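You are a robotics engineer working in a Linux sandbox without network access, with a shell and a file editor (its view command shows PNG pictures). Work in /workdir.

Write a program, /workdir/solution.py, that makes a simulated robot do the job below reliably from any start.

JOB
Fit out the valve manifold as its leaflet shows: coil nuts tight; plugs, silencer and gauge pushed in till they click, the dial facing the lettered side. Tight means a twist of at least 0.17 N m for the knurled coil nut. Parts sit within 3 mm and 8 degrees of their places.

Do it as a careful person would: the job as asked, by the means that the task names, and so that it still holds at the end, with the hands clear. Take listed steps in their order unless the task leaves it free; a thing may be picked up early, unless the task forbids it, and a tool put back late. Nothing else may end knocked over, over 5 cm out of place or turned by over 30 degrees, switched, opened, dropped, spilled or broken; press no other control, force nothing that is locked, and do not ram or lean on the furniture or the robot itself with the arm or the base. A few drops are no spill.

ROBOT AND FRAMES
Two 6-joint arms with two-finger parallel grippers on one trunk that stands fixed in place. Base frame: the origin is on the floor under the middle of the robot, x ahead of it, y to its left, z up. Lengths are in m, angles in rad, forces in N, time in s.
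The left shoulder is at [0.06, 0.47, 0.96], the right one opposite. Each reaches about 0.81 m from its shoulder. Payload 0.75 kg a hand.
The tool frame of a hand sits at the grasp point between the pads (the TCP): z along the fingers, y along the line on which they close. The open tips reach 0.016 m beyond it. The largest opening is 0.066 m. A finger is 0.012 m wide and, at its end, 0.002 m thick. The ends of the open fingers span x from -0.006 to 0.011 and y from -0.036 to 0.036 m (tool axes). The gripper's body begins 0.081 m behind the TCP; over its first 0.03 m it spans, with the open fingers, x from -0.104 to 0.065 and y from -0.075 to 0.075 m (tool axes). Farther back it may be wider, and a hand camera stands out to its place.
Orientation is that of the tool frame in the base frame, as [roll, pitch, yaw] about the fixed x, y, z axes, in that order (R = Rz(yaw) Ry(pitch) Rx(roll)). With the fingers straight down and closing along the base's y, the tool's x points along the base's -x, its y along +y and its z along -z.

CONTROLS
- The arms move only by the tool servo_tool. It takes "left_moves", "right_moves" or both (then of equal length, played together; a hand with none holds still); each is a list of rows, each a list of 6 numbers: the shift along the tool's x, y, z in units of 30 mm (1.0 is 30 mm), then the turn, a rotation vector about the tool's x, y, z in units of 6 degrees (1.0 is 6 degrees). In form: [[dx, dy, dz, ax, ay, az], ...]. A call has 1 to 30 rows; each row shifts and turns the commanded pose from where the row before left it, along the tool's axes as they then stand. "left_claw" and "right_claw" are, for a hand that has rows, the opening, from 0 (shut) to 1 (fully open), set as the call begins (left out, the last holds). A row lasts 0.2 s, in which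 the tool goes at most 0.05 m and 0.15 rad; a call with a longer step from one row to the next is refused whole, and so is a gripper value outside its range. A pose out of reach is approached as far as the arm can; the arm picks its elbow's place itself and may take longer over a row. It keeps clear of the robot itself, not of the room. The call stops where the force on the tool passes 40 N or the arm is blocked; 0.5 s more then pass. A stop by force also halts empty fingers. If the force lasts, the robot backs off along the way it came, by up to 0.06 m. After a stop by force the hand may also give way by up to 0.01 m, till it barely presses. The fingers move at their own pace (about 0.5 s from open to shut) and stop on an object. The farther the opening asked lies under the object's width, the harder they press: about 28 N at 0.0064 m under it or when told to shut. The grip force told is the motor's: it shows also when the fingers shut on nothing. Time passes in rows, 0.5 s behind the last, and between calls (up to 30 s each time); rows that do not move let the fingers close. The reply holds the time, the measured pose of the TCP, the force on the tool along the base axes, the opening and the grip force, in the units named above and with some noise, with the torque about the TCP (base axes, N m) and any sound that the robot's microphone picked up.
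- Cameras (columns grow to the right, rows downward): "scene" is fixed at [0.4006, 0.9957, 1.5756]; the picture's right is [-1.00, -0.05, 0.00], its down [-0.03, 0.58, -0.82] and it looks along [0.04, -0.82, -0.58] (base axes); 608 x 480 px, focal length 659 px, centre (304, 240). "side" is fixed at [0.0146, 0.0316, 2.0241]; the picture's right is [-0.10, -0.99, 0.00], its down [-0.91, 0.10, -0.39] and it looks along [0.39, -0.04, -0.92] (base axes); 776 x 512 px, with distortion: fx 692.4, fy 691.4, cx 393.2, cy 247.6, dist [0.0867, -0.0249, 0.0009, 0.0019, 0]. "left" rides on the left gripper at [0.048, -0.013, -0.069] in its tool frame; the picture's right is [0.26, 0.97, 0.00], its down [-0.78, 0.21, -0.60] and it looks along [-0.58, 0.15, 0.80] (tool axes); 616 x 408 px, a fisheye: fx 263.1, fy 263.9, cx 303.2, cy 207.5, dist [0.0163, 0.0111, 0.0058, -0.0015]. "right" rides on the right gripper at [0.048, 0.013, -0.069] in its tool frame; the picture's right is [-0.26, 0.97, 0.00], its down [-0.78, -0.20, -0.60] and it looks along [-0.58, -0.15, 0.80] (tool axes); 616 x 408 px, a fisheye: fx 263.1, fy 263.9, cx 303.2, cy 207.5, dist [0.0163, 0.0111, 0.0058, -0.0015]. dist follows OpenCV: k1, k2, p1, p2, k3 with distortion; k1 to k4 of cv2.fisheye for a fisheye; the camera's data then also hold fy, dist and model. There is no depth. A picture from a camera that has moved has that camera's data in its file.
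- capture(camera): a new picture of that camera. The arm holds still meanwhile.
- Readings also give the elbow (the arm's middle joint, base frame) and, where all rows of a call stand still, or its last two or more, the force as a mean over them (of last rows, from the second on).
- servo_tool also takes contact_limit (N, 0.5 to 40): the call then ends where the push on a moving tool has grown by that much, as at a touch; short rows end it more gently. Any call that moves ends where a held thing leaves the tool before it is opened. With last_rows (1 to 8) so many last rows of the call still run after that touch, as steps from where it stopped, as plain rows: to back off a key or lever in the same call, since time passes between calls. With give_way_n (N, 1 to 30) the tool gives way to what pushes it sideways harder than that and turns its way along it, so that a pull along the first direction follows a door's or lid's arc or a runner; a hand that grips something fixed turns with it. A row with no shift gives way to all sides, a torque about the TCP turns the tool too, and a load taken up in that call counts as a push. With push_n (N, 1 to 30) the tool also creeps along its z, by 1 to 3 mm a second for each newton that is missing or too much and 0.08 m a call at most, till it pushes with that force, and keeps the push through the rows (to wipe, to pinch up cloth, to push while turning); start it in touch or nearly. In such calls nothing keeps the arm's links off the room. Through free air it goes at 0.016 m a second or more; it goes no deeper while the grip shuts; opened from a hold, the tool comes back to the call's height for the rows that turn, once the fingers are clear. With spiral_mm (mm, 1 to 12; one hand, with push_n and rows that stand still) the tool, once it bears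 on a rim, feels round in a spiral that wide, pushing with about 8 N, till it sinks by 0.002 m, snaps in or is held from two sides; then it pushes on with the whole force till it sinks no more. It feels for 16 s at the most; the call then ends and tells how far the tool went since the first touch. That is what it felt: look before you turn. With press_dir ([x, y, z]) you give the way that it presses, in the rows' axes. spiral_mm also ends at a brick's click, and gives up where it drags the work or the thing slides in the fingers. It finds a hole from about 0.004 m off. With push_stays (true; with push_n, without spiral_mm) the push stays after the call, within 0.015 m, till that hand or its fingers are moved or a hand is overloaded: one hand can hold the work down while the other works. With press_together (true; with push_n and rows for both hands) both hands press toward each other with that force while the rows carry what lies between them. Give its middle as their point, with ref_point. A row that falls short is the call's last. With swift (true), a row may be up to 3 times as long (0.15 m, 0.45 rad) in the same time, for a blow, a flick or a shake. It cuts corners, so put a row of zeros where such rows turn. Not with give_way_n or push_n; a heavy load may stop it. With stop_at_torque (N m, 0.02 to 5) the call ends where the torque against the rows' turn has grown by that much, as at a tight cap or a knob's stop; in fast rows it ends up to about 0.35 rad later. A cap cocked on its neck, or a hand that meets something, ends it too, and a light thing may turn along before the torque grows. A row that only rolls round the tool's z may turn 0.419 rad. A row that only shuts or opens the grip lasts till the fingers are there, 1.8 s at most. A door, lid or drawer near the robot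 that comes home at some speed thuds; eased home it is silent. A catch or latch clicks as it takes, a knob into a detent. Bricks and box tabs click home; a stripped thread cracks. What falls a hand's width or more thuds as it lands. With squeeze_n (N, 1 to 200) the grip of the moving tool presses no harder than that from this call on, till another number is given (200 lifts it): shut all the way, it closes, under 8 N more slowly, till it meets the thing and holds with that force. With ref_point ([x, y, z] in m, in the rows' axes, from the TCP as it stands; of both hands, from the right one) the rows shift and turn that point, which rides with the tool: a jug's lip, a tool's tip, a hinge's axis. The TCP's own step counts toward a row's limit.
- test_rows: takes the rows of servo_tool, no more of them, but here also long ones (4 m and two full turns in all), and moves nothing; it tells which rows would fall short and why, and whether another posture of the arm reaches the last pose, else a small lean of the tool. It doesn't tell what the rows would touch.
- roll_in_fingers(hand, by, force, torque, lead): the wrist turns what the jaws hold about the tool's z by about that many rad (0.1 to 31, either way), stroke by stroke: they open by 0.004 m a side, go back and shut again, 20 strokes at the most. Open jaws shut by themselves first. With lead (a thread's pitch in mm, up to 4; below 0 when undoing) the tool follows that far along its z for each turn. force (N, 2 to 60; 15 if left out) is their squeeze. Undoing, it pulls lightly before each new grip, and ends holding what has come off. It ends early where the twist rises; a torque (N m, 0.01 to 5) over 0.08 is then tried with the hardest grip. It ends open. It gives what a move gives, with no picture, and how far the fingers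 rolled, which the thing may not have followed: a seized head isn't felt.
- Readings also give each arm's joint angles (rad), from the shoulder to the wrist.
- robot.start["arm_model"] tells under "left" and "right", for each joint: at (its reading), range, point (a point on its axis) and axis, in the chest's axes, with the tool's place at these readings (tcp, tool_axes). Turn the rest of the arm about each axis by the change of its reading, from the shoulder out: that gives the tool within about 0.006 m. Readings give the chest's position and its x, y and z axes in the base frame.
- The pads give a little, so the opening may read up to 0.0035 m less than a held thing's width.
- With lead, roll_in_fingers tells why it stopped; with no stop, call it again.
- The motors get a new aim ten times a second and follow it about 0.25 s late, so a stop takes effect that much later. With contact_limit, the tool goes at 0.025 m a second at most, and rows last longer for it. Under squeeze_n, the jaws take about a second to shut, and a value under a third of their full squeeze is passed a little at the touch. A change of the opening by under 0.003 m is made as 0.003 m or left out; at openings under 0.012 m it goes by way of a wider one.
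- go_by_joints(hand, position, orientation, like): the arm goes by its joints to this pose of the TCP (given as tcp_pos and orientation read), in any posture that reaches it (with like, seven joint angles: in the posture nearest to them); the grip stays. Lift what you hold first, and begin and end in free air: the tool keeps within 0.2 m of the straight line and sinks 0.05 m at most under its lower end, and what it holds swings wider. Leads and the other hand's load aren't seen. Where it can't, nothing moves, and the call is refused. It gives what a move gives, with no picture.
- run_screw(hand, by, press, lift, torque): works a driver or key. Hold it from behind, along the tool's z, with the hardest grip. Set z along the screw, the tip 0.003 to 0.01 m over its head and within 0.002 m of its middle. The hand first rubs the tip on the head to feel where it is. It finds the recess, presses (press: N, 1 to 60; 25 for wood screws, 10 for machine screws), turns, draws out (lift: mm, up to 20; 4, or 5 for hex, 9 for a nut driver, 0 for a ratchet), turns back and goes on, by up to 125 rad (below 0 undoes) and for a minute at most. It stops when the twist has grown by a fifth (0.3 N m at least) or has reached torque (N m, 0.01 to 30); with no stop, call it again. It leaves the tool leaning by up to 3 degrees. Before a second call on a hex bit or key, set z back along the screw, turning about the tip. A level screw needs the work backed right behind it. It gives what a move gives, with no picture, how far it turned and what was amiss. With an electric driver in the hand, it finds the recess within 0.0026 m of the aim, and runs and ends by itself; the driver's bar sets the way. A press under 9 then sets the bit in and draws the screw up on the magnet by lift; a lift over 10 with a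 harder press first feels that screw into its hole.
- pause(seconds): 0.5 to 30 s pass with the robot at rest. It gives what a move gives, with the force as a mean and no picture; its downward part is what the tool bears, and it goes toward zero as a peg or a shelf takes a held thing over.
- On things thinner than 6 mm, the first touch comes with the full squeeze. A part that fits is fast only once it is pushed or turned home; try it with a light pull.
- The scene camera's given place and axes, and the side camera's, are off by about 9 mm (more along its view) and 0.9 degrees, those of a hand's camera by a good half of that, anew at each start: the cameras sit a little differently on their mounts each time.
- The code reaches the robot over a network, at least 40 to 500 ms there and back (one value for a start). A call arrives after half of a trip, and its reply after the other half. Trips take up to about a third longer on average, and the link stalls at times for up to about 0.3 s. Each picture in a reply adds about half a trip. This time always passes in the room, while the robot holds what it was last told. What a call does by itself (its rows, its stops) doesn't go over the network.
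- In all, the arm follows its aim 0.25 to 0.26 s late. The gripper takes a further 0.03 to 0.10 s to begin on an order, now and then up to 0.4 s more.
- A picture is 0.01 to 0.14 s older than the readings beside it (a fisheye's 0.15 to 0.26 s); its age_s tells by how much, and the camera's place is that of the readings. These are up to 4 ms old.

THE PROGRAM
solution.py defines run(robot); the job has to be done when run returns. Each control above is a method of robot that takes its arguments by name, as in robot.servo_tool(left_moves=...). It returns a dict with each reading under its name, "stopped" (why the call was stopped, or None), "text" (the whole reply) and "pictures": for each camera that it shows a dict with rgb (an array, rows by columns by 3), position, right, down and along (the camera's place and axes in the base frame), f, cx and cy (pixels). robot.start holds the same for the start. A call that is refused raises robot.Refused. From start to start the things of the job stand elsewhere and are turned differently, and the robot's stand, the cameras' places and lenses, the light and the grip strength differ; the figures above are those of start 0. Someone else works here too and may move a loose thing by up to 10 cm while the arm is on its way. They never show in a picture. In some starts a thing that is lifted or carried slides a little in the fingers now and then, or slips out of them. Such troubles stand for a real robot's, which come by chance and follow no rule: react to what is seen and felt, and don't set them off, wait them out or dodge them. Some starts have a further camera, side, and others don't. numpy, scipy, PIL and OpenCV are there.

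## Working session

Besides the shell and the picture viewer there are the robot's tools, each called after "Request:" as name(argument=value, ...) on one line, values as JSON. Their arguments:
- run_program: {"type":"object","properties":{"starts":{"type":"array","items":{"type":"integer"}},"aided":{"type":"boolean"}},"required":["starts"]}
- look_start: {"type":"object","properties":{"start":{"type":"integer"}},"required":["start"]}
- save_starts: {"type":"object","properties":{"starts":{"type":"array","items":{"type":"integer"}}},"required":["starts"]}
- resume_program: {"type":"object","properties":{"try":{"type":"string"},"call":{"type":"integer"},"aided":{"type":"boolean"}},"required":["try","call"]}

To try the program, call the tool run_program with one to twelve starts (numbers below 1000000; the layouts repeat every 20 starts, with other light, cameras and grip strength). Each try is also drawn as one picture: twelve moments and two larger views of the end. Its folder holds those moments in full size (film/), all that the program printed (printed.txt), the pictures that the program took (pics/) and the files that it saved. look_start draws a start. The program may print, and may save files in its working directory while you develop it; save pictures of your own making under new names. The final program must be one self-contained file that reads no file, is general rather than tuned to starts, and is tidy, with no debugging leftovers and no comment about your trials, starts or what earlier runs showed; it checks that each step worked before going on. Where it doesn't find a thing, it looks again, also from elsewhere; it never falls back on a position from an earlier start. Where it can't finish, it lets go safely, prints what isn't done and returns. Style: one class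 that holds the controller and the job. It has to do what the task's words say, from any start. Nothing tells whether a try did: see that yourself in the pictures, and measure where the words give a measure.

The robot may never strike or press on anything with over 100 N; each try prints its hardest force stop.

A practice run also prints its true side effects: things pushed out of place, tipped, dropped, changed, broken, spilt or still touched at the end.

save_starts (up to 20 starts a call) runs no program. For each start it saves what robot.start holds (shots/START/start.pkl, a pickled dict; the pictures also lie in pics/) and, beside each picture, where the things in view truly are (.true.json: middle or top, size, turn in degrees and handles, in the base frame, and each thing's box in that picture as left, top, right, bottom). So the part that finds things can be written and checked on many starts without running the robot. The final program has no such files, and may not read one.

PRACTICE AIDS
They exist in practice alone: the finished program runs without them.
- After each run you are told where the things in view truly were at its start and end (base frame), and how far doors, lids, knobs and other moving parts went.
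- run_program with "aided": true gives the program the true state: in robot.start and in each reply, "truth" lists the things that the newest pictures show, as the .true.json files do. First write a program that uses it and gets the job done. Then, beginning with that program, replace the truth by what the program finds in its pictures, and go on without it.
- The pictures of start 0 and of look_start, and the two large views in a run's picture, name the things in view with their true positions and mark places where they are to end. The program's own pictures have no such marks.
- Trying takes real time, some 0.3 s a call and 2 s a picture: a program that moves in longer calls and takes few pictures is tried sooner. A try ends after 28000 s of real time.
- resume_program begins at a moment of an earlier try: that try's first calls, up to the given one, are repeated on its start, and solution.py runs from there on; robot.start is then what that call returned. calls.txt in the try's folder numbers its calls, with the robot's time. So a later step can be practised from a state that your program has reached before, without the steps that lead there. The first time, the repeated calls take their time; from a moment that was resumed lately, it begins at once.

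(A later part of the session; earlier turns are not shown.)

Request:
run_program(starts=[16,1,2,4,6,9,23,27,31,40,58,62])

```text
start 16: the program ran to its end; ended at 3102 s after 1109 calls; force stops 2, the hardest at 46 N; side effects: vm plug1 on the floor; picture: runs/040_start16/film.png
truly, at the start (base frame, m): solenoid coil middle [0.572, 0.267, 0.766], turned -20.0 degrees; solenoid coil middle [0.577, 0.193, 0.766], turned -98.0 degrees; solenoid coil middle [0.571, 0.121, 0.766], turned -170.0 degrees; knurled coil nut middle [0.49, 0.26, 0.755], turned -90.0 degrees; knurled coil nut middle [0.49, 0.194, 0.755], turned -90.0 degrees; knurled coil nut middle [0.49, 0.128, 0.755], turned -90.0 degrees; pressure gauge middle [0.59, -0.21, 0.787], turned -90.0 degrees; blanking plug middle [0.52, -0.21, 0.772], turned -90.0 degrees; blanking plug middle [0.52, -0.29, 0.772], turned -90.0 degrees; bronze silencer middle [0.59, -0.29, 0.78], turned -90.0 degrees; valve kit board middle [0.52, -0.03, 0.754], turned -90.0 degrees; valve manifold middle [0.55, -0.03, 0.79], turned -90.0 degrees
truly, at the end (base frame, m): solenoid coil middle [0.453, -0.006, 0.806], turned -87.0 degrees; solenoid coil middle [0.456, -0.062, 0.806], turned -87.0 degrees; solenoid coil middle [0.459, -0.118, 0.806], turned -87.0 degrees; knurled coil nut middle [0.447, -0.006, 0.832], turned -107.0 degrees; knurled coil nut middle [0.449, -0.062, 0.832], turned -10.0 degrees; knurled coil nut middle [0.452, -0.118, 0.832], turned 23.0 degrees; pressure gauge middle [0.394, 0.001, 0.82], turned -87.0 degrees; blanking plug middle [0.396, -0.046, 0.805], turned -105.0 degrees; blanking plug middle [0.333, -0.134, 0.008], turned 27.0 degrees; bronze silencer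 middle [0.623, -0.438, 0.109], turned -27.0 degrees; sliding jaw middle [0.61, 0.478, 0.751], turned 92.0 degrees; fixed jaw middle [0.61, 0.542, 0.751], turned 92.0 degrees; clamping knob middle [0.697, 0.458, 0.758], turned -90.0 degrees; valve manifold middle [0.427, -0.063, 0.79], turned -87.0 degrees; aluminium billet middle [0.701, 0.54, 0.757], turned 2.0 degrees

start 1: the program ran to its end; ended at 2654 s after 889 calls; force stops 4, the hardest at 52 N; side effects: vm plug0 on the floor; vm silencer on the floor; picture: runs/040_start1/film.png
truly, at the start (base frame, m): solenoid coil middle [0.572, 0.267, 0.766], turned -20.0 degrees; solenoid coil middle [0.577, 0.193, 0.766], turned -98.0 degrees; solenoid coil middle [0.571, 0.121, 0.766], turned -170.0 degrees; knurled coil nut middle [0.49, 0.26, 0.755], turned -90.0 degrees; knurled coil nut middle [0.49, 0.194, 0.755], turned -90.0 degrees; knurled coil nut middle [0.49, 0.128, 0.755], turned -90.0 degrees; pressure gauge middle [0.59, -0.21, 0.787], turned -90.0 degrees; blanking plug middle [0.52, -0.21, 0.772], turned -90.0 degrees; blanking plug middle [0.52, -0.29, 0.772], turned -90.0 degrees; bronze silencer middle [0.59, -0.29, 0.78], turned -90.0 degrees; valve manifold middle [0.55, -0.03, 0.79], turned -90.0 degrees; valve kit board middle [0.52, -0.03, 0.754], turned -90.0 degrees
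truly, at the end (base frame, m): solenoid coil middle [0.453, -0.013, 0.806], turned -91.0 degrees; solenoid coil middle [0.453, -0.068, 0.806], turned -89.0 degrees; solenoid coil middle [0.454, -0.124, 0.806], turned -89.0 degrees; knurled coil nut middle [0.446, -0.012, 0.832], turned -112.0 degrees; knurled coil nut middle [0.446, -0.124, 0.832], turned -26.0 degrees; knurled coil nut middle [0.446, -0.068, 0.832], turned 98.0 degrees; pressure gauge middle [0.394, -0.002, 0.82], turned -90.0 degrees; blanking plug middle [0.189, 0.262, 0.008], turned 71.0 degrees; blanking plug middle [0.394, -0.05, 0.805], turned -58.0 degrees; bronze silencer middle [-0.355, -0.368, 0.009], turned -82.0 degrees; sliding jaw middle [0.61, 0.478, 0.751], turned 92.0 degrees; fixed jaw middle [0.61, 0.542, 0.751], turned 92.0 degrees; clamping knob middle [0.697, 0.458, 0.758], turned -90.0 degrees; valve manifold middle [0.424, -0.068, 0.79], turned -90.0 degrees; aluminium billet middle [0.701, 0.54, 0.757], turned 2.0 degrees

start 2: the program ran to its end; ended at 1144 s after 537 calls; force stops 0; side effects: none; picture: runs/040_start2/film.png
truly, at the start (base frame, m): solenoid coil middle [0.572, 0.267, 0.766], turned -20.0 degrees; solenoid coil middle [0.577, 0.193, 0.766], turned -98.0 degrees; solenoid coil middle [0.571, 0.121, 0.766], turned -170.0 degrees; knurled coil nut middle [0.49, 0.26, 0.755], turned -90.0 degrees; knurled coil nut middle [0.49, 0.194, 0.755], turned -90.0 degrees; knurled coil nut middle [0.49, 0.128, 0.755], turned -90.0 degrees; pressure gauge middle [0.59, -0.21, 0.787], turned -90.0 degrees; blanking plug middle [0.52, -0.21, 0.772], turned -90.0 degrees; blanking plug middle [0.52, -0.29, 0.772], turned -90.0 degrees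; bronze silencer middle [0.59, -0.29, 0.78], turned -90.0 degrees; valve kit board middle [0.52, -0.03, 0.754], turned -90.0 degrees; valve manifold middle [0.55, -0.03, 0.79], turned -90.0 degrees
truly, at the end (base frame, m): solenoid coil middle [0.459, -0.002, 0.806], turned -89.0 degrees; solenoid coil middle [0.46, -0.058, 0.806], turned -90.0 degrees; solenoid coil middle [0.46, -0.114, 0.806], turned -89.0 degrees; knurled coil nut middle [0.453, -0.002, 0.832], turned 20.0 degrees; knurled coil nut middle [0.453, -0.058, 0.832], turned -20.0 degrees; knurled coil nut middle [0.454, -0.114, 0.832], turned 12.0 degrees; pressure gauge middle [0.401, 0.008, 0.82], turned -89.0 degrees; blanking plug middle [0.401, -0.04, 0.805], turned -62.0 degrees; blanking plug middle [0.401, -0.082, 0.805], turned -56.0 degrees; bronze silencer middle [0.402, -0.124, 0.813], turned -72.0 degrees; clamping knob middle [0.697, 0.458, 0.758], turned -90.0 degrees; valve manifold middle [0.431, -0.058, 0.79], turned -89.0 degrees; aluminium billet middle [0.701, 0.54, 0.757], turned 2.0 degrees

start 4: the program ran to its end; ended at 4201 s after 855 calls; force stops 0; side effects: vm gauge on the floor; picture: runs/040_start4/film.png
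truly, at the start (base frame, m): solenoid coil middle [0.572, 0.267, 0.766], turned -20.0 degrees; solenoid coil middle [0.577, 0.193, 0.766], turned -98.0 degrees; solenoid coil middle [0.571, 0.121, 0.766], turned -170.0 degrees; knurled coil nut middle [0.49, 0.26, 0.755], turned -90.0 degrees; knurled coil nut middle [0.49, 0.194, 0.755], turned -90.0 degrees; knurled coil nut middle [0.49, 0.128, 0.755], turned -90.0 degrees; pressure gauge middle [0.59, -0.21, 0.787], turned -90.0 degrees; blanking plug middle [0.52, -0.21, 0.772], turned -90.0 degrees; blanking plug middle [0.52, -0.29, 0.772], turned -90.0 degrees; bronze silencer middle [0.59, -0.29, 0.78], turned -90.0 degrees; valve kit board middle [0.52, -0.03, 0.754], turned -90.0 degrees; valve manifold middle [0.55, -0.03, 0.79], turned -90.0 degrees; leaflet middle [0.812, -0.202, 0.873], turned -84.0 degrees
truly, at the end (base frame, m): solenoid coil middle [0.438, 0.163, 0.806], turned -90.0 degrees; solenoid coil middle [0.438, 0.107, 0.806], turned -89.0 degrees; solenoid coil middle [0.437, 0.051, 0.806], turned -89.0 degrees; knurled coil nut middle [0.431, 0.163, 0.832], turned -131.0 degrees; knurled coil nut middle [0.431, 0.107, 0.832], turned -1.0 degrees; knurled coil nut middle [0.43, 0.051, 0.832], turned 18.0 degrees; pressure gauge middle [0.56, -0.457, 0.022], turned 120.0 degrees; blanking plug middle [0.379, 0.126, 0.805], turned -84.0 degrees; blanking plug middle [0.378, 0.084, 0.805], turned -136.0 degrees; bronze silencer middle [0.378, 0.042, 0.813], turned -75.0 degrees; sliding jaw middle [0.61, 0.478, 0.751], turned 92.0 degrees; fixed jaw middle [0.61, 0.542, 0.751], turned 92.0 degrees; valve manifold middle [0.409, 0.107, 0.79], turned -90.0 degrees; clamping knob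 middle [0.697, 0.458, 0.758], turned -90.0 degrees; valve kit board middle [0.52, -0.029, 0.754], turned -90.0 degrees; aluminium billet middle [0.701, 0.54, 0.757], turned 2.0 degrees
CRASH

start 6: the program ran to its end; ended at 4107 s after 955 calls; force stops 0; side effects: none; picture: runs/040_start6/film.png
truly, at the start (base frame, m): solenoid coil middle [0.572, 0.267, 0.766], turned -20.0 degrees; solenoid coil middle [0.577, 0.193, 0.766], turned -98.0 degrees; solenoid coil middle [0.571, 0.121, 0.766], turned -170.0 degrees; knurled coil nut middle [0.49, 0.26, 0.755], turned -90.0 degrees; knurled coil nut middle [0.49, 0.194, 0.755], turned -90.0 degrees; knurled coil nut middle [0.49, 0.128, 0.755], turned -90.0 degrees; pressure gauge middle [0.59, -0.21, 0.787], turned -90.0 degrees; blanking plug middle [0.52, -0.21, 0.772], turned -90.0 degrees; blanking plug middle [0.52, -0.29, 0.772], turned -90.0 degrees; bronze silencer middle [0.59, -0.29, 0.78], turned -90.0 degrees; valve manifold middle [0.55, -0.03, 0.79], turned -90.0 degrees; valve kit board middle [0.52, -0.03, 0.754], turned -90.0 degrees
truly, at the end (base frame, m): solenoid coil middle [0.45, -0.009, 0.806], turned -91.0 degrees; solenoid coil middle [0.449, -0.065, 0.806], turned -89.0 degrees; solenoid coil middle [0.449, -0.121, 0.806], turned -90.0 degrees; knurled coil nut middle [0.443, -0.009, 0.832], turned -111.0 degrees; knurled coil nut middle [0.442, -0.121, 0.832], turned -28.0 degrees; knurled coil nut middle [0.443, -0.065, 0.832], turned -161.0 degrees; pressure gauge middle [0.694, -0.19, 0.751], turned -150.0 degrees; blanking plug middle [0.391, -0.046, 0.805], turned -76.0 degrees; blanking plug middle [0.39, -0.088, 0.805], turned -80.0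 degrees; bronze silencer middle [0.39, -0.13, 0.813], turned -89.0 degrees; sliding jaw middle [0.61, 0.478, 0.751], turned 92.0 degrees; fixed jaw middle [0.61, 0.542, 0.751], turned 92.0 degrees; clamping knob middle [0.697, 0.458, 0.758], turned -90.0 degrees; valve manifold middle [0.421, -0.064, 0.79], turned -91.0 degrees; aluminium billet middle [0.701, 0.54, 0.757], turned 2.0 degrees

start 9: the program ran to its end; ended at 4203 s after 963 calls; force stops 2, the hardest at 45 N; side effects: none; picture: runs/040_start9/film.png
truly, at the start (base frame, m): solenoid coil middle [0.572, 0.267, 0.766], turned -20.0 degrees; solenoid coil middle [0.577, 0.193, 0.766], turned -98.0 degrees; solenoid coil middle [0.571, 0.121, 0.766], turned -170.0 degrees; knurled coil nut middle [0.49, 0.26, 0.755], turned -90.0 degrees; knurled coil nut middle [0.49, 0.194, 0.755], turned -90.0 degrees; knurled coil nut middle [0.49, 0.128, 0.755], turned -90.0 degrees; pressure gauge middle [0.59, -0.21, 0.787], turned -90.0 degrees; blanking plug middle [0.52, -0.21, 0.772], turned -90.0 degrees; blanking plug middle [0.52, -0.29, 0.772], turned -90.0 degrees; bronze silencer middle [0.59, -0.29, 0.78], turned -90.0 degrees; valve kit board middle [0.52, -0.03, 0.754], turned -90.0 degrees; valve manifold middle [0.55, -0.03, 0.79], turned -90.0 degrees
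truly, at the end (base frame, m): solenoid coil middle [0.435, 0.16, 0.806], turned -91.0 degrees; solenoid coil middle [0.434, 0.104, 0.806], turned -91.0 degrees; solenoid coil middle [0.434, 0.048, 0.806], turned -90.0 degrees; knurled coil nut middle [0.428, 0.16, 0.832], turned -116.0 degrees; knurled coil nut middle [0.427, 0.104, 0.832], turned -20.0 degrees; knurled coil nut middle [0.427, 0.048, 0.832], turned -166.0 degrees; pressure gauge middle [0.59, -0.209, 0.787], turned -90.0 degrees; blanking plug middle [0.375, 0.123, 0.805], turned -75.0 degrees; blanking plug middle [0.375, 0.081, 0.805], turned -11.0 degrees; bronze silencer middle [0.207, -0.087, 0.055], turned -5.0 degrees; valve manifold middle [0.405, 0.104, 0.79], turned -91.0 degrees; valve kit board middle [0.52, -0.029, 0.754], turned -90.0 degrees
CRASH

start 23: the program ran to its end; ended at 3379 s after 877 calls; force stops 1, the hardest at 46 N; side effects: none; picture: runs/040_start23/film.png
truly, at the start (base frame, m): solenoid coil middle [0.572, 0.267, 0.766], turned -20.0 degrees; solenoid coil middle [0.577, 0.193, 0.766], turned -98.0 degrees; solenoid coil middle [0.571, 0.121, 0.766], turned -170.0 degrees; knurled coil nut middle [0.49, 0.26, 0.755], turned -90.0 degrees; knurled coil nut middle [0.49, 0.194, 0.755], turned -90.0 degrees; knurled coil nut middle [0.49, 0.128, 0.755], turned -90.0 degrees; pressure gauge middle [0.59, -0.21, 0.787], turned -90.0 degrees; blanking plug middle [0.52, -0.21, 0.772], turned -90.0 degrees; blanking plug middle [0.52, -0.29, 0.772], turned -90.0 degrees; bronze silencer middle [0.59, -0.29, 0.78], turned -90.0 degrees; valve kit board middle [0.52, -0.03, 0.754], turned -90.0 degrees; valve manifold middle [0.55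, -0.03, 0.79], turned -90.0 degrees
truly, at the end (base frame, m): solenoid coil middle [0.455, -0.004, 0.806], turned -89.0 degrees; solenoid coil middle [0.456, -0.059, 0.806], turned -88.0 degrees; solenoid coil middle [0.457, -0.115, 0.806], turned -88.0 degrees; knurled coil nut middle [0.448, -0.004, 0.832], turned -22.0 degrees; knurled coil nut middle [0.449, -0.06, 0.832], turned -24.0 degrees; knurled coil nut middle [0.45, -0.116, 0.832], turned 27.0 degrees; pressure gauge middle [0.395, 0.005, 0.82], turned -90.0 degrees; blanking plug middle [0.396, -0.043, 0.805], turned -73.0 degrees; blanking plug middle [0.397, -0.085, 0.805], turned -58.0 degrees; bronze silencer middle [0.398, -0.127, 0.813], turned -92.0 degrees; sliding jaw middle [0.61, 0.478, 0.751], turned 92.0 degrees; fixed jaw middle [0.61, 0.542, 0.751], turned 92.0 degrees; clamping knob middle [0.697, 0.458, 0.758], turned -90.0 degrees; valve manifold middle [0.427, -0.06, 0.79], turned -89.0 degrees; aluminium billet middle [0.701, 0.54, 0.757], turned 2.0 degrees

start 27: the program ran to its end; ended at 1537 s after 624 calls; force stops 3, the hardest at 46 N; side effects: none; picture: runs/040_start27/film.png
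truly, at the start (base frame, m): solenoid coil middle [0.572, 0.267, 0.766], turned -20.0 degrees; solenoid coil middle [0.577, 0.193, 0.766], turned -98.0 degrees; solenoid coil middle [0.571, 0.121, 0.766], turned -170.0 degrees; knurled coil nut middle [0.49, 0.26, 0.755], turned -90.0 degrees; knurled coil nut middle [0.49, 0.194, 0.755], turned -90.0 degrees; knurled coil nut middle [0.49, 0.128, 0.755], turned -90.0 degrees; pressure gauge middle [0.59, -0.21, 0.787], turned -90.0 degrees; blanking plug middle [0.52, -0.21, 0.772], turned -90.0 degrees; blanking plug middle [0.52, -0.29, 0.772], turned -90.0 degrees; bronze silencer middle [0.59, -0.29, 0.78], turned -90.0 degrees; valve kit board middle [0.52, -0.03, 0.754], turned -90.0 degrees; valve manifold middle [0.55, -0.03, 0.79], turned -90.0 degrees
truly, at the end (base frame, m): solenoid coil middle [0.451, 0.004, 0.806], turned -88.0 degrees; solenoid coil middle [0.453, -0.052, 0.806], turned -89.0 degrees; solenoid coil middle [0.455, -0.108, 0.806], turned -88.0 degrees; knurled coil nut middle [0.444, 0.004, 0.832], turned -92.0 degrees; knurled coil nut middle [0.448, -0.108, 0.832], turned -20.0 degrees; knurled coil nut middle [0.446, -0.052, 0.832], turned 24.0 degrees; pressure gauge middle [0.392, 0.012, 0.82], turned -89.0 degrees; blanking plug middle [0.394, -0.036, 0.805], turned -59.0 degrees; blanking plug middle [0.395, -0.078, 0.805], turned 68.0 degrees; bronze silencer middle [0.397, -0.12, 0.813], turned -54.0 degrees; sliding jaw middle [0.61, 0.478, 0.751], turned 92.0 degrees; fixed jaw middle [0.61, 0.542, 0.751], turned 92.0 degrees; clamping knob middle [0.697, 0.458, 0.758], turned -90.0 degrees; aluminium billet middle [0.701, 0.54, 0.757], turned 2.0 degrees; valve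 manifold middle [0.424, -0.053, 0.79], turned -88.0 degrees

start 31: the program ran to its end; ended at 1166 s after 503 calls; force stops 0; side effects: none; picture: runs/040_start31/film.png
truly, at the start (base frame, m): solenoid coil middle [0.572, 0.267, 0.766], turned -20.0 degrees; solenoid coil middle [0.577, 0.193, 0.766], turned -98.0 degrees; solenoid coil middle [0.571, 0.121, 0.766], turned -170.0 degrees; knurled coil nut middle [0.49, 0.26, 0.755], turned -90.0 degrees; knurled coil nut middle [0.49, 0.194, 0.755], turned -90.0 degrees; knurled coil nut middle [0.49, 0.128, 0.755], turned -90.0 degrees; pressure gauge middle [0.59, -0.21, 0.787], turned -90.0 degrees; blanking plug middle [0.52, -0.21, 0.772], turned -90.0 degrees; blanking plug middle [0.52, -0.29, 0.772], turned -90.0 degrees; bronze silencer middle [0.59, -0.29, 0.78], turned -90.0 degrees; valve kit board middle [0.52, -0.03, 0.754], turned -90.0 degrees; valve manifold middle [0.55, -0.03, 0.79], turned -90.0 degrees; fixed jaw middle [0.61, 0.898, 0.751], turned -92.0 degrees; fixed jaw middle [0.61, 0.542, 0.751], turned 92.0 degrees
truly, at the end (base frame, m): solenoid coil middle [0.454, -0.001, 0.806], turned -90.0 degrees; solenoid coil middle [0.454, -0.057, 0.806], turned -89.0 degrees; solenoid coil middle [0.455, -0.113, 0.806], turned -90.0 degrees; knurled coil nut middle [0.447, -0.001, 0.832], turned -110.0 degrees; knurled coil nut middle [0.447, -0.057, 0.832], turned -23.0 degrees; knurled coil nut middle [0.448, -0.113, 0.832], turned 26.0 degrees; pressure gauge middle [0.395, 0.009, 0.82], turned -90.0 degrees; blanking plug middle [0.395, -0.039, 0.805], turned -116.0 degrees; blanking plug middle [0.395, -0.081, 0.805], turned -75.0 degrees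; bronze silencer middle [0.396, -0.123, 0.813], turned -73.0 degrees; sliding jaw middle [0.61, 0.478, 0.751], turned 92.0 degrees; fixed jaw middle [0.61, 0.542, 0.751], turned 92.0 degrees; clamping knob middle [0.697, 0.458, 0.758], turned -90.0 degrees; valve manifold middle [0.425, -0.057, 0.79], turned -90.0 degrees; aluminium billet middle [0.701, 0.54, 0.757], turned 2.0 degrees

start 40: the program ran to its end; ended at 3924 s after 957 calls; force stops 0; side effects: vm silencer on the floor; picture: runs/040_start40/film.png
truly, at the start (base frame, m): solenoid coil middle [0.572, 0.267, 0.766], turned -20.0 degrees; solenoid coil middle [0.577, 0.193, 0.766], turned -98.0 degrees; solenoid coil middle [0.571, 0.121, 0.766], turned -170.0 degrees; knurled coil nut middle [0.49, 0.26, 0.755], turned -90.0 degrees; knurled coil nut middle [0.49, 0.194, 0.755], turned -90.0 degrees; knurled coil nut middle [0.49, 0.128, 0.755], turned -90.0 degrees; pressure gauge middle [0.59, -0.21, 0.787], turned -90.0 degrees; blanking plug middle [0.52, -0.21, 0.772], turned -90.0 degrees; blanking plug middle [0.52, -0.29, 0.772], turned -90.0 degrees; bronze silencer middle [0.59, -0.29, 0.78], turned -90.0 degrees; valve manifold middle [0.55, -0.03, 0.79], turned -90.0 degrees; valve kit board middle [0.52, -0.03, 0.754], turned -90.0 degrees
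truly, at the end (base frame, m): solenoid coil middle [0.454, -0.003, 0.806], turned -89.0 degrees; solenoid coil middle [0.455, -0.058, 0.806], turned -89.0 degrees; solenoid coil middle [0.455, -0.115, 0.806], turned -89.0 degrees; knurled coil nut middle [0.447, -0.002, 0.832], turned -137.0 degrees; knurled coil nut middle [0.448, -0.058, 0.832], turned -24.0 degrees; knurled coil nut middle [0.448, -0.114, 0.832], turned 25.0 degrees; pressure gauge middle [0.395, 0.007, 0.82], turned -90.0 degrees; blanking plug middle [0.396, -0.041, 0.805], turned 72.0 degrees; blanking plug middle [0.396, -0.083, 0.805], turned -57.0 degrees; bronze silencer middle [0.672, -0.642, 0.009], turned -27.0 degrees; sliding jaw middle [0.61, 0.478, 0.751], turned 92.0 degrees; fixed jaw middle [0.61, 0.542, 0.751], turned 92.0 degrees; clamping knob middle [0.697, 0.458, 0.758], turned -90.0 degrees; valve manifold middle [0.426, -0.059, 0.79], turned -89.0 degrees; aluminium billet middle [0.701, 0.54, 0.757], turned 2.0 degrees

start 58: the program ran to its end; ended at 2262 s after 853 calls; force stops 1, the hardest at 40 N; side effects: none; picture: runs/040_start58/film.png
truly, at the start (base frame, m): solenoid coil middle [0.572, 0.267, 0.766], turned -20.0 degrees; solenoid coil middle [0.577, 0.193, 0.766], turned -98.0 degrees; solenoid coil middle [0.571, 0.121, 0.766], turned -170.0 degrees; knurled coil nut middle [0.49, 0.26, 0.755], turned -90.0 degrees; knurled coil nut middle [0.49, 0.194, 0.755], turned -90.0 degrees; knurled coil nut middle [0.49, 0.128, 0.755], turned -90.0 degrees; pressure gauge middle [0.59, -0.21, 0.787], turned -90.0 degrees; blanking plug middle [0.52, -0.21, 0.772], turned -90.0 degrees; blanking plug middle [0.52, -0.29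, 0.772], turned -90.0 degrees; bronze silencer middle [0.59, -0.29, 0.78], turned -90.0 degrees; fixed jaw middle [0.61, 0.898, 0.751], turned -92.0 degrees
truly, at the end (base frame, m): solenoid coil middle [0.452, -0.009, 0.806], turned -89.0 degrees; solenoid coil middle [0.453, -0.064, 0.806], turned -88.0 degrees; solenoid coil middle [0.455, -0.12, 0.806], turned -88.0 degrees; knurled coil nut middle [0.445, -0.009, 0.832], turned -113.0 degrees; knurled coil nut middle [0.448, -0.121, 0.832], turned -20.0 degrees; knurled coil nut middle [0.447, -0.065, 0.832], turned -103.0 degrees; pressure gauge middle [0.393, 0.0, 0.82], turned -89.0 degrees; blanking plug middle [0.396, -0.09, 0.805], turned -23.0 degrees; blanking plug middle [0.394, -0.048, 0.805], turned -74.0 degrees; bronze silencer middle [0.397, -0.132, 0.813], turned -70.0 degrees; sliding jaw middle [0.61, 0.478, 0.751], turned 92.0 degrees; fixed jaw middle [0.61, 0.542, 0.751], turned 92.0 degrees; clamping knob middle [0.697, 0.458, 0.758], turned -90.0 degrees; valve manifold middle [0.425, -0.065, 0.79], turned -88.0 degrees; aluminium billet middle [0.701, 0.54, 0.757], turned 2.0 degrees

start 62: the program ran to its end; ended at 3176 s after 902 calls; force stops 3, the hardest at 46 N; side effects: none; picture: runs/040_start62/film.png
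truly, at the start (base frame, m): solenoid coil middle [0.572, 0.267, 0.766], turned -20.0 degrees; solenoid coil middle [0.577, 0.193, 0.766], turned -98.0 degrees; solenoid coil middle [0.571, 0.121, 0.766], turned -170.0 degrees; knurled coil nut middle [0.49, 0.26, 0.755], turned -90.0 degrees; knurled coil nut middle [0.49, 0.194, 0.755], turned -90.0 degrees; knurled coil nut middle [0.49, 0.128, 0.755], turned -90.0 degrees; pressure gauge middle [0.59, -0.21, 0.787], turned -90.0 degrees; blanking plug middle [0.52, -0.21, 0.772], turned -90.0 degrees; blanking plug middle [0.52, -0.29, 0.772], turned -90.0 degrees; bronze silencer middle [0.59, -0.29, 0.78], turned -90.0 degrees; valve kit board middle [0.52, -0.03, 0.754], turned -90.0 degrees; valve manifold middle [0.55, -0.03, 0.79], turned -90.0 degrees
truly, at the end (base frame, m): solenoid coil middle [0.439, 0.162, 0.806], turned -91.0 degrees; solenoid coil middle [0.438, 0.106, 0.806], turned -91.0 degrees; solenoid coil middle [0.437, 0.05, 0.806], turned -91.0 degrees; knurled coil nut middle [0.432, 0.162, 0.832], turned -77.0 degrees; knurled coil nut middle [0.431, 0.106, 0.832], turned 3.0 degrees; knurled coil nut middle [0.43, 0.05, 0.832], turned 10.0 degrees; pressure gauge middle [0.38, 0.173, 0.82], turned -91.0 degrees; blanking plug middle [0.215, -0.035, 0.054], turned 120.0 degrees; blanking plug middle [0.379, 0.125, 0.805], turned -27.0 degrees; bronze silencer middle [0.378, 0.041, 0.813], turned -76.0 degrees; sliding jaw middle [0.61, 0.478, 0.751], turned 92.0 degrees; fixed jaw middle [0.61, 0.542, 0.751], turned 92.0 degrees; valve manifold middle [0.409, 0.106, 0.79], turned -91.0 degrees; clamping knob middle [0.697, 0.458, 0.758], turned -90.0 degrees; aluminium billet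 middle [0.701, 0.54, 0.757], turned 2.0 degrees
```

```bash
cd /workdir/dev; cat tr.sh v.sh; for s in 16 1 4 6 9 40 62; do echo "=== $s"; grep -nE "^(DROP|FAILED|plan|fitting|Given|CHECK|Not done)" ../runs/040_start$s/dbg.txt | cut -c1-170 | awk '/CHECKPOINT/{sub(/call.*/,"")}1' | sed -n '/CHECKPOINT coilnut3\|CHECKPOINT.*nut.*3/,$p' | head -40; done
```

```text
# troubles of a batch of runs
for d in /workdir/runs/$1*; do echo "== $(basename $d) $(grep -h VARIANT $d/dbg.txt | head -1) snaps $(grep -c 'heard: snap' $d/dbg.txt) stops $(grep -c 'passed its limit' $d/dbg.txt)"; grep -n "^DROP\|^FAILED\|ROUGH\|^fitting\|^putting\|^clearing\|^survey\|^finding\|Given\|Not done\|Error\|heard: [^s]" $d/dbg.txt | sed 's/ #\([0-9]*\)\[\([0-9]*\).*heard/ #\1 heard/' | cut -c1-110 | head -${2:-14}; done
# v.sh RUN_startS A B
sed -n $2,$3p /workdir/runs/$1/dbg.txt | grep -v "^absorb\|manifold sup" | cut -c1-${4:-170}
=== 16
677:CHECKPOINT coilnut3 
777:CHECKPOINT R 
784:plan True  1.74 [ 0.   -0.    0.02  0.    3.14  0.  ] [ 0.52 -0.21  0.76] 0 -> [ 0.4  -0.05  0.8 ] 0
794:DROP plug 0 [ 525. -215.  838.]
797:fitting the plug in port A: the plug slipped out of the fingers
820:plan False  95.66 [-0.01  0.    0.01 -0.    1.22 -0.  ] [ 0.54 -0.23  0.77] 89 -> [ 0.41 -0.31  0.75] 90
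837:plan True  33.09 [ 0.01 -0.    0.02 -0.   -2.27  0.  ] [ 0.41 -0.31  0.75] 90 -> [ 0.4  -0.05  0.8 ] 0
872:plan True  2.79 [-0.    0.    0.02  0.    3.14  0.  ] [ 0.4  -0.05  0.8 ] 0 -> [ 0.4  -0.05  0.8 ] 0
889:CHECKPOINT pluginportA 
890:plan True  1.81 [0.   0.   0.02 0.   3.14 0.  ] [ 0.52 -0.3   0.76] 0 -> [ 0.4  -0.09  0.8 ] 0
948:DROP plug 0 [402. -87. 882.]
951:fitting the plug in port B: the plug slipped out of the fingers
986:fitting the plug in port B: the right hand sees none
1051:fitting the plug in port B: the left hand sees none
1126:CHECKPOINT L 
1153:fitting the plug in port B: the right hand sees none
1222:fitting the plug in port B: the left hand sees none
1322:CHECKPOINT R 
1346:fitting the plug in port B: the right hand sees none
1347:FAILED plug in port B
1348:CHECKPOINT pluginportB 
1349:plan True  0.45 [0.   0.   0.03 0.   3.14 0.  ] [ 0.59 -0.3   0.77] 0 -> [ 0.4  -0.13  0.8 ] 0
1359:DROP silencer 0 [ 590. -291.  837.]
1362:fitting the silencer in port R: the silencer slipped out of the fingers
1442:fitting the silencer in port R: the right hand sees none
1499:fitting the silencer in port R: the left hand sees none
1598:CHECKPOINT L 
1650:fitting the silencer in port R: the right hand can't take it where it lies
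1701:fitting the silencer in port R: the left hand sees none
1805:CHECKPOINT R 
1943:fitting the silencer in port R: the right hand sees none
1944:FAILED silencer in port R
1945:CHECKPOINT silencerinportR 
1946:plan True  7.19 [-0.    0.    0.04  0.    2.97  0.  ] [ 0.59 -0.22  0.76] 0 -> [0.39 0.   0.8 ] 0
1957:DROP gauge 0 [ 584. -209.  852.]
1960:fitting the gauge in port P: the gauge slipped out of the fingers
1988:plan False  124.4 [ 0.01  0.    0.03 -2.22 -0.    2.22] [ 0.51 -0.23  0.78] 90 -> [ 0.4  -0.3   0.76] 90
2004:plan True  80.31 [ 0.01 -0.    0.03 -0.   -2.27  0.  ] [ 0.4  -0.3   0.76] 90 -> [ 0.39 -0.    0.8 ] 0
2015:DROP gauge 1 [ 417. -208.  890.]
2018:fitting the gauge in port P: the gauge slipped out of the fingers
=== 1
545:CHECKPOINT coilnut3 
620:CHECKPOINT R 
627:plan True  1.7 [0.   0.   0.02 0.   3.14 0.  ] [ 0.52 -0.21  0.76] 0 -> [ 0.4  -0.04  0.8 ] 0
637:DROP plug 2 [392. -45. 875.]
640:fitting the plug in port A: the plug slipped out of the fingers
680:plan True  1.86 [-0.    0.    0.02  0.    3.14  0.  ] [ 0.52 -0.29  0.76] 0 -> [ 0.4  -0.04  0.8 ] 0
717:CHECKPOINT pluginportA 
741:fitting the plug in port B: the right hand sees none
780:fitting the plug in port B: the left hand can't take it where it lies
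857:CHECKPOINT L 
892:fitting the plug in port B: the right hand sees none
950:plan False ROUGH 39.36 [-0.    0.   -0.02  0.27  0.32 -2.39] [0.7  0.17 0.76] 121 -> [0.43 0.26 0.76] 121
959:fitting the plug in port B: the plug isn't where it was
989:fitting the plug in port B: the left hand can't take it where it lies
1091:CHECKPOINT R 
1123:fitting the plug in port B: the right hand sees none
1124:FAILED plug in port B
1125:CHECKPOINT pluginportB 
1126:plan True  0.44 [-0.    0.    0.03  0.    3.14  0.  ] [ 0.59 -0.28  0.76] 0 -> [ 0.4  -0.13  0.8 ] 0
1136:DROP silencer 0 [ 590. -280.  835.]
1139:fitting the silencer in port R: the silencer slipped out of the fingers
1168:plan False  80.79 [-0.01 -0.    0.02 -0.    1.66 -0.  ] [ 0.64 -0.38  0.75] 66 -> [ 0.41 -0.3   0.75] 92
1184:plan True  30.81 [ 0.01 -0.    0.02 -0.   -2.27  0.  ] [ 0.41 -0.3   0.75] 92 -> [ 0.4  -0.13  0.8 ] 0
1196:DROP silencer 2 [ 402. -142.  875.]
1199:fitting the silencer in port R: the silencer slipped out of the fingers
1535:plan True  6.78 [0.   0.   0.03 0.   3.14 0.  ] [ 0.33 -0.16  0.71] 20 -> [ 0.4  -0.13  0.8 ] 0
1542:fitting the silencer in port R: the right arm was stopped: stopped in row 3 (right hand): the force on the tool passed its limit at 40 N (the readings are from after
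1545:plan True  6.78 [0.   0.   0.03 0.   3.14 0.  ] [ 0.33 -0.16  0.71] 20 -> [ 0.4  -0.13  0.8 ] 0
1548:fitting the silencer in port R: the silencer isn't where it was
1580:plan True  17.31 [ 0.01  0.    0.02 -0.   -2.27  0.  ] [ 0.33 -0.2   0.72] 51 -> [ 0.4  -0.13  0.8 ] 0
1587:fitting the silencer in port R: the right arm was stopped: stopped in row 2 (right hand): the force on the tool passed its limit at 40 N (the readings are from after
1590:plan True  17.31 [ 0.01  0.    0.02 -0.   -2.27  0.  ] [ 0.33 -0.2   0.72] 51 -> [ 0.4  -0.13  0.8 ] 0
1593:fitting the silencer in port R: the silencer isn't where it was
1612:plan True  7.25 [0.   0.   0.03 0.   3.14 0.  ] [ 0.33 -0.25  0.72] 20 -> [ 0.4  -0.13  0.8 ] 0
1619:fitting the silencer in port R: the right arm was stopped: stopped in row 4 (right hand): the force on the tool passed its limit at 52 N (the readings are from after
1622:plan True  7.25 [0.   0.   0.03 0.   3.14 0.  ] [ 0.33 -0.25  0.72] 20 -> [ 0.4  -0.13  0.8 ] 0
1625:fitting the silencer in port R: the silencer isn't where it was
1644:plan True  7.77 [0.   0.   0.03 0.   3.14 0.  ] [ 0.33 -0.24  0.72] 23 -> [ 0.4  -0.13  0.8 ] 0
1653:fitting the silencer in port R: the silencer slipped out of the fingers
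1674:plan True  23.38 [ 0.01  0.    0.02 -0.   -2.27  0.  ] [ 0.32 -0.21  0.73] 66 -> [ 0.4  -0.13  0.8 ] 0
=== 4
551:CHECKPOINT coilnut3 
621:CHECKPOINT R 
628:plan True  1.86 [-0.    0.    0.02  0.    3.14  0.  ] [ 0.52 -0.21  0.76] 0 -> [ 0.4  -0.04  0.8 ] 0
638:DROP plug 0 [ 517. -212.  834.]
641:fitting the plug in port A: the plug slipped out of the fingers
664:plan False  78.25 [-0.01 -0.    0.01  0.    1.57  0.  ] [ 0.5  -0.19  0.77] 89 -> [ 0.41 -0.31  0.75] 90
680:plan True  32.93 [ 0.01 -0.    0.02 -0.   -2.27  0.  ] [ 0.41 -0.31  0.75] 90 -> [ 0.4  -0.04  0.8 ] 0
714:plan True  3.31 [-0.    0.    0.02  0.    3.14  0.  ] [ 0.4  -0.04  0.8 ] 1 -> [ 0.4  -0.04  0.8 ] 0
731:CHECKPOINT pluginportA 
732:plan True  1.99 [-0.    0.    0.02  0.    3.14  0.  ] [ 0.52 -0.29  0.76] 0 -> [ 0.4  -0.08  0.8 ] 0
742:DROP plug 0 [ 513. -287.  835.]
745:fitting the plug in port B: the plug slipped out of the fingers
769:plan False  78.95 [-0.01  0.    0.01 -0.    1.57  0.  ] [ 0.54 -0.28  0.77] 92 -> [ 0.41 -0.31  0.75] 90
785:plan True  33.25 [ 0.01 -0.    0.02 -0.   -2.27  0.  ] [ 0.41 -0.31  0.75] 90 -> [ 0.4  -0.08  0.8 ] 0
821:plan True  3.26 [0.   0.   0.02 0.   3.14 0.  ] [ 0.4  -0.08  0.8 ] 0 -> [ 0.4  -0.08  0.8 ] 0
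838:CHECKPOINT pluginportB 
839:plan True  0.63 [-0.    0.    0.03  0.    3.14  0.  ] [ 0.59 -0.29  0.77] 0 -> [ 0.4  -0.13  0.8 ] 0
872:CHECKPOINT silencerinportR 
873:plan True  7.42 [-0.    0.    0.04  0.    2.97  0.  ] [ 0.59 -0.21  0.76] 0 -> [0.4  0.01 0.8 ] 0
883:DROP gauge 2 [392.   5. 894.]
886:fitting the gauge in port P: the gauge slipped out of the fingers
891:plan True  7.93 [-0.    0.    0.04 -0.    2.97 -0.  ] [0.4  0.01 0.8 ] 1 -> [0.4  0.01 0.8 ] 0
911:DROP gauge 0 [391.  10. 898.]
914:fitting the gauge in port P: the gauge slipped out of the fingers
1125:plan False ROUGH 8.27 [ 0.    0.01  0.04 -2.04  1.92 -1.22] [0.3  0.09 0.76] 47 -> [ 0.42 -0.3   0.76] 47
1133:fitting the gauge in port P: the gauge isn't where it was
1503:fitting the gauge in port P: the right hand sees none
1894:fitting the gauge in port P: the left hand sees none
1966:CHECKPOINT L 
=== 6
746:CHECKPOINT coilnut3 
816:CHECKPOINT R 
823:plan True  1.76 [0.   0.   0.02 0.   3.14 0.  ] [ 0.53 -0.21  0.76] 0 -> [ 0.4  -0.04  0.8 ] 0
888:CHECKPOINT pluginportA 
889:plan True  1.71 [0.   0.   0.02 0.   3.14 0.  ] [ 0.53 -0.29  0.76] 0 -> [ 0.4  -0.08  0.8 ] 0
899:DROP plug 0 [ 530. -285.  830.]
902:fitting the plug in port B: the plug slipped out of the fingers
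925:plan False  80.64 [-0.01 -0.    0.01  0.    1.57 -0.  ] [ 0.47 -0.28  0.75] 90 -> [ 0.42 -0.3   0.75] 90
941:plan True  33.45 [ 0.01  0.    0.02 -0.   -2.27  0.  ] [ 0.42 -0.3   0.75] 90 -> [ 0.4  -0.09  0.8 ] 0
955:DROP plug 1 [ 396. -138.  888.]
958:fitting the plug in port B: the plug slipped out of the fingers
979:plan False  104.07 [ 0.01  0.   -0.    0.   -0.87 -0.  ] [ 0.41 -0.15  0.82] 178 -> [ 0.43 -0.32  0.75] 90
997:plan True  33.79 [ 0.01 -0.    0.02  0.   -2.27  0.  ] [ 0.43 -0.32  0.75] 90 -> [ 0.4  -0.09  0.8 ] 0
1032:plan True  3.21 [-0.    0.    0.02  0.    3.14  0.  ] [ 0.4  -0.09  0.8 ] 1 -> [ 0.4  -0.09  0.8 ] 0
1147:fitting the plug in port B: the plug doesn't go on
1179:plan False  75.22 [-0.01  0.    0.01  0.    1.57 -0.  ] [ 0.39 -0.31  0.75] 92 -> [ 0.42 -0.3   0.75] 90
1196:plan True  33.45 [ 0.01 -0.    0.02 -0.   -2.27  0.  ] [ 0.42 -0.31  0.75] 90 -> [ 0.4  -0.09  0.8 ] 0
1238:plan True  2.74 [-0.    0.    0.02  0.    3.14  0.  ] [ 0.4  -0.08  0.8 ] 0 -> [ 0.4  -0.08  0.8 ] 0
1255:CHECKPOINT pluginportB 
1256:plan True  0.58 [0.   0.   0.03 0.   3.14 0.  ] [ 0.6  -0.29  0.76] 0 -> [ 0.4  -0.13  0.8 ] 0
1296:CHECKPOINT silencerinportR 
1297:plan True  6.9 [-0.    0.    0.04  0.    2.97 -0.  ] [ 0.6  -0.2   0.76] 0 -> [0.4  0.01 0.8 ] 0
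1306:fitting the gauge in port P: the gauge slipped out of the fingers
1325:fitting the gauge in port P: the right hand can't take it where it lies
1652:fitting the gauge in port P: the left hand sees none
1722:CHECKPOINT L 
1740:fitting the gauge in port P: the right hand can't take it where it lies
2047:fitting the gauge in port P: the left hand sees none
2117:CHECKPOINT R 
2135:fitting the gauge in port P: the right hand can't take it where it lies
2138:FAILED gauge in port P
2139:CHECKPOINT gaugeinportP 
=== 9
691:CHECKPOINT coilnut3 
785:CHECKPOINT R 
792:plan True  1.8 [-0.    0.    0.02  0.    3.14  0.  ] [ 0.52 -0.21  0.76] 0 -> [ 0.4  -0.04  0.8 ] 0
825:CHECKPOINT pluginportA 
826:plan True  1.85 [-0.   -0.    0.02  0.    3.14  0.  ] [ 0.52 -0.29  0.77] 0 -> [ 0.4  -0.09  0.8 ] 0
836:DROP plug 1 [ 481. -223.  891.]
839:fitting the plug in port B: the plug slipped out of the fingers
856:plan True  1.79 [-0.    0.    0.02  0.    3.14  0.  ] [ 0.48 -0.22  0.77] 0 -> [ 0.4  -0.09  0.8 ] 0
866:DROP plug 2 [393. -86. 881.]
869:fitting the plug in port B: the plug slipped out of the fingers
891:plan False ROUGH 28.31 [-0.01  0.   -0.01  0.1   1.32  0.08] [ 0.43 -0.09  0.79] 89 -> [ 0.41 -0.26  0.75] 89
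916:plan False  75.98 [-0.01 -0.    0.01 -0.    1.48 -0.  ] [ 0.41 -0.25  0.75] 95 -> [ 0.41 -0.31  0.75] 90
933:plan True  33.27 [ 0.01 -0.    0.02 -0.   -2.27  0.  ] [ 0.41 -0.31  0.75] 90 -> [ 0.4  -0.09  0.8 ] 0
984:plan True  2.57 [-0.    0.    0.02  0.    3.14  0.  ] [ 0.4  -0.09  0.8 ] 0 -> [ 0.4  -0.09  0.8 ] 0
1001:CHECKPOINT pluginportB 
1002:plan True  0.44 [-0.    0.    0.03  0.    3.14  0.  ] [ 0.59 -0.29  0.77] 0 -> [ 0.4  -0.13  0.8 ] 0
1012:DROP silencer 2 [ 406. -127.  881.]
1015:fitting the silencer in port R: the silencer slipped out of the fingers
1344:plan True  21.34 [ 0.01 -0.    0.02  0.   -2.27  0.  ] [ 0.33 -0.16  0.71] 63 -> [ 0.4  -0.13  0.8 ] 0
1348:fitting the silencer in port R: the right arm was stopped: stopped in row 8 (right hand): the force on the tool passed its limit at 45 N (the readings are from after
1352:plan True  21.34 [ 0.01 -0.    0.02  0.   -2.27  0.  ] [ 0.33 -0.16  0.71] 63 -> [ 0.4  -0.13  0.8 ] 0
1355:fitting the silencer in port R: the silencer isn't where it was
1383:plan True  6.7 [0.   0.   0.03 0.   3.14 0.  ] [ 0.33 -0.21  0.71] 19 -> [ 0.4  -0.13  0.8 ] 0
1387:fitting the silencer in port R: the right arm was stopped: stopped in row 11 (right hand): the force on the tool passed its limit at 40 N (the readings are from afte
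1390:plan True  6.7 [0.   0.   0.03 0.   3.14 0.  ] [ 0.33 -0.21  0.71] 19 -> [ 0.4  -0.13  0.8 ] 0
1393:fitting the silencer in port R: the silencer isn't where it was
1764:fitting the silencer in port R: the right hand sees none
2130:fitting the silencer in port R: the left hand sees none
2200:CHECKPOINT L 
2552:fitting the silencer in port R: the right hand sees none
=== 40
612:CHECKPOINT coilnut3 
682:CHECKPOINT R 
689:plan True  1.71 [0.   0.   0.02 0.   3.14 0.  ] [ 0.52 -0.21  0.76] 0 -> [ 0.4  -0.04  0.8 ] 0
699:DROP plug 2 [393. -45. 876.]
702:fitting the plug in port A: the plug slipped out of the fingers
726:plan False ROUGH 46.89 [-0.01  0.01  0.02  2.11  0.45  0.93] [ 0.42 -0.06  0.79] 89 -> [ 0.42 -0.3   0.75] 89
750:plan True  31.33 [ 0.01  0.    0.02  0.   -2.27  0.  ] [ 0.42 -0.3   0.75] 83 -> [ 0.4  -0.04  0.8 ] 0
785:plan True  3.68 [0.   0.   0.02 0.   3.14 0.  ] [ 0.4  -0.04  0.8 ] 1 -> [ 0.4  -0.04  0.8 ] 0
802:CHECKPOINT pluginportA 
803:plan True  1.79 [0.   0.   0.02 0.   3.14 0.  ] [ 0.52 -0.29  0.76] 0 -> [ 0.4  -0.08  0.8 ] 0
840:CHECKPOINT pluginportB 
841:plan True  0.47 [-0.   -0.    0.03  0.    3.14  0.  ] [ 0.59 -0.29  0.77] 0 -> [ 0.4  -0.13  0.8 ] 0
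851:DROP silencer 0 [ 591. -290.  835.]
854:fitting the silencer in port R: the silencer slipped out of the fingers
1141:fitting the silencer in port R: the right hand sees none
1429:fitting the silencer in port R: the left hand sees none
1533:CHECKPOINT L 
1867:fitting the silencer in port R: the right hand sees none
2151:fitting the silencer in port R: the left hand sees none
2221:CHECKPOINT R 
2518:fitting the silencer in port R: the right hand sees none
2519:FAILED silencer in port R
2520:CHECKPOINT silencerinportR 
2521:plan True  7.11 [-0.   -0.    0.04  0.    2.97 -0.  ] [ 0.59 -0.21  0.77] 0 -> [0.4  0.01 0.8 ] 0
2579:CHECKPOINT gaugeinportP 
=== 62
546:CHECKPOINT coilnut3 
616:CHECKPOINT R 
623:plan True  1.74 [ 0.   -0.    0.02  0.    3.14  0.  ] [ 0.52 -0.21  0.76] 0 -> [ 0.4  -0.04  0.8 ] 0
660:DROP plug 0 [400. -42. 878.]
663:fitting the plug in port A: the plug slipped out of the fingers
701:plan True  1.79 [0.   0.   0.02 0.   3.14 0.  ] [ 0.52 -0.29  0.76] 0 -> [ 0.4  -0.04  0.8 ] 0
711:DROP plug 1 [ 443. -137.  886.]
714:fitting the plug in port A: the plug slipped out of the fingers
775:plan True  32.31 [ 0.01 -0.    0.02  0.   -2.27 -0.  ] [ 0.44 -0.2   0.75] 86 -> [ 0.4  -0.04  0.8 ] 0
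808:plan True  2.62 [ 0.   -0.    0.02  0.    3.14  0.  ] [ 0.4  -0.04  0.8 ] 0 -> [ 0.4  -0.04  0.8 ] 0
825:CHECKPOINT pluginportA 
849:fitting the plug in port B: the right hand sees none
911:fitting the plug in port B: the left hand can't take it where it lies
983:CHECKPOINT L 
1014:fitting the plug in port B: the right hand sees none
1048:plan True  16.06 [0.   0.   0.02 0.   3.14 0.  ] [0.69 0.19 0.77] 42 -> [0.38 0.08 0.8 ] 0
1056:fitting the plug in port B: the plug isn't where it was
1112:fitting the plug in port B: the left hand can't take it where it lies
1184:CHECKPOINT R 
1217:fitting the plug in port B: the right hand sees none
1218:FAILED plug in port B
1219:CHECKPOINT pluginportB 
1220:plan True  0.53 [ 0.   -0.    0.03  0.    3.14  0.  ] [ 0.59 -0.29  0.76] 0 -> [ 0.4  -0.13  0.8 ] 0
1253:CHECKPOINT silencerinportR 
1254:plan True  7.29 [-0.    0.    0.04 -0.    2.97 -0.  ] [ 0.59 -0.21  0.76] 0 -> [0.4 0.  0.8] 0
1283:DROP gauge 1 [396.   9. 885.]
1286:fitting the gauge in port P: the gauge slipped out of the fingers
1363:plan False ROUGH 30.34 [-0.   -0.    0.04 -2.15  2.02  0.28] [0.49 0.01 0.76] 0 -> [ 0.42 -0.32  0.76] 0
1366:fitting the gauge in port P: the gauge isn't where it was
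1385:fitting the gauge in port P: the right hand can't take it where it lies
1473:plan True  31.83 [ 0.   -0.    0.04 -2.18 -2.18 -0.1 ] [ 0.3  -0.14  0.73] 44 -> [0.4 0.  0.8] 0
1481:fitting the gauge in port P: the gauge isn't where it was
1584:plan False ROUGH 21.86 [-0.01 -0.    0.03 -1.73  0.8  -1.33] [0.57 0.1  0.76] 90 -> [0.58 0.27 0.76] 90
1669:CHECKPOINT L 
1776:plan False  74.92 [-0.01 -0.    0.03 -0.    1.57  0.  ] [0.59 0.27 0.76] 89 -> [0.47 0.24 0.75] 90
1793:plan True  36.15 [-0.01 -0.    0.03  2.85 -0.    1.33] [0.47 0.24 0.75] 90 -> [0.38 0.17 0.8 ] 0
1828:plan True  2.0 [ 0.   -0.    0.04  0.    3.14  0.  ] [0.38 0.17 0.8 ] 1 -> [0.38 0.17 0.8 ] 0
1848:CHECKPOINT gaugeinportP 
```

```bash
cd /workdir/runs; ls | cut -d_ -f1 | sort | uniq -c | tail -14 | tr '\n' ' '; echo; for d in 03[3-9]_* 040_*; do awk -v d=$d '/^DROP/{l=NR} /slipped out/{ if (NR-l>6 || l==0) print d, NR, $0}' $d/dbg.txt; done | cut -c1-130
```

```text
      1 027       1 028       1 029       1 030       1 031       1 032       3 033      12 034       2 035       1 036       1 037      12 038      12 039      12 040 
036_start42 527 fitting the gauge in port P: the gauge slipped out of the fingers
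038_start58 694 fitting the gauge in port P: the gauge slipped out of the fingers
038_start62 197 fitting the coil 2: the coil slipped out of the fingers
039_start23 232 fitting the coil 1: the coil slipped out of the fingers
039_start23 379 fitting the coil 2: the coil slipped out of the fingers
039_start31 566 fitting the coil nut 3: the coil nut slipped out of the fingers
039_start31 581 fitting the coil nut 3: the coil nut slipped out of the fingers
039_start58 755 fitting the plug in port B: the plug slipped out of the fingers
039_start58 791 fitting the plug in port B: the plug slipped out of the fingers
039_start9 164 fitting the coil 1: the coil slipped out of the fingers
040_start1 1653 fitting the silencer in port R: the silencer slipped out of the fingers
040_start23 467 fitting the coil nut 3: the coil nut slipped out of the fingers
040_start27 1016 fitting the gauge in port P: the gauge slipped out of the fingers
040_start6 297 fitting the coil nut 1: the coil nut slipped out of the fingers
040_start6 563 fitting the coil nut 2: the coil nut slipped out of the fingers
040_start6 1306 fitting the gauge in port P: the gauge slipped out of the fingers
040_start9 206 fitting the coil 2: the coil slipped out of the fingersawk: fatal: cannot open file `033_start40/dbg.txt' for reading: No such file or directory
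awk: fatal: cannot open file `033_start45/dbg.txt' for reading: No such file or directory
awk: fatal: cannot open file `033_start47/dbg.txt' for reading: No such file or directory
awk: fatal: cannot open file `034_start41/dbg.txt' for reading: No such file or directory
awk: fatal: cannot open file `034_start42/dbg.txt' for reading: No such file or directory
awk: fatal: cannot open file `034_start43/dbg.txt' for reading: No such file or directory
awk: fatal: cannot open file `034_start44/dbg.txt' for reading: No such file or directory
awk: fatal: cannot open file `034_start46/dbg.txt' for reading: No such file or directory
awk: fatal: cannot open file `034_start48/dbg.txt' for reading: No such file or directory
awk: fatal: cannot open file `034_start49/dbg.txt' for reading: No such file or directory
awk: fatal: cannot open file `034_start50/dbg.txt' for reading: No such file or directory
awk: fatal: cannot open file `034_start51/dbg.txt' for reading: No such file or directory
awk: fatal: cannot open file `034_start52/dbg.txt' for reading: No such file or directory
awk: fatal: cannot open file `034_start53/dbg.txt' for reading: No such file or directory
awk: fatal: cannot open file `034_start54/dbg.txt' for reading: No such file or directory
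```

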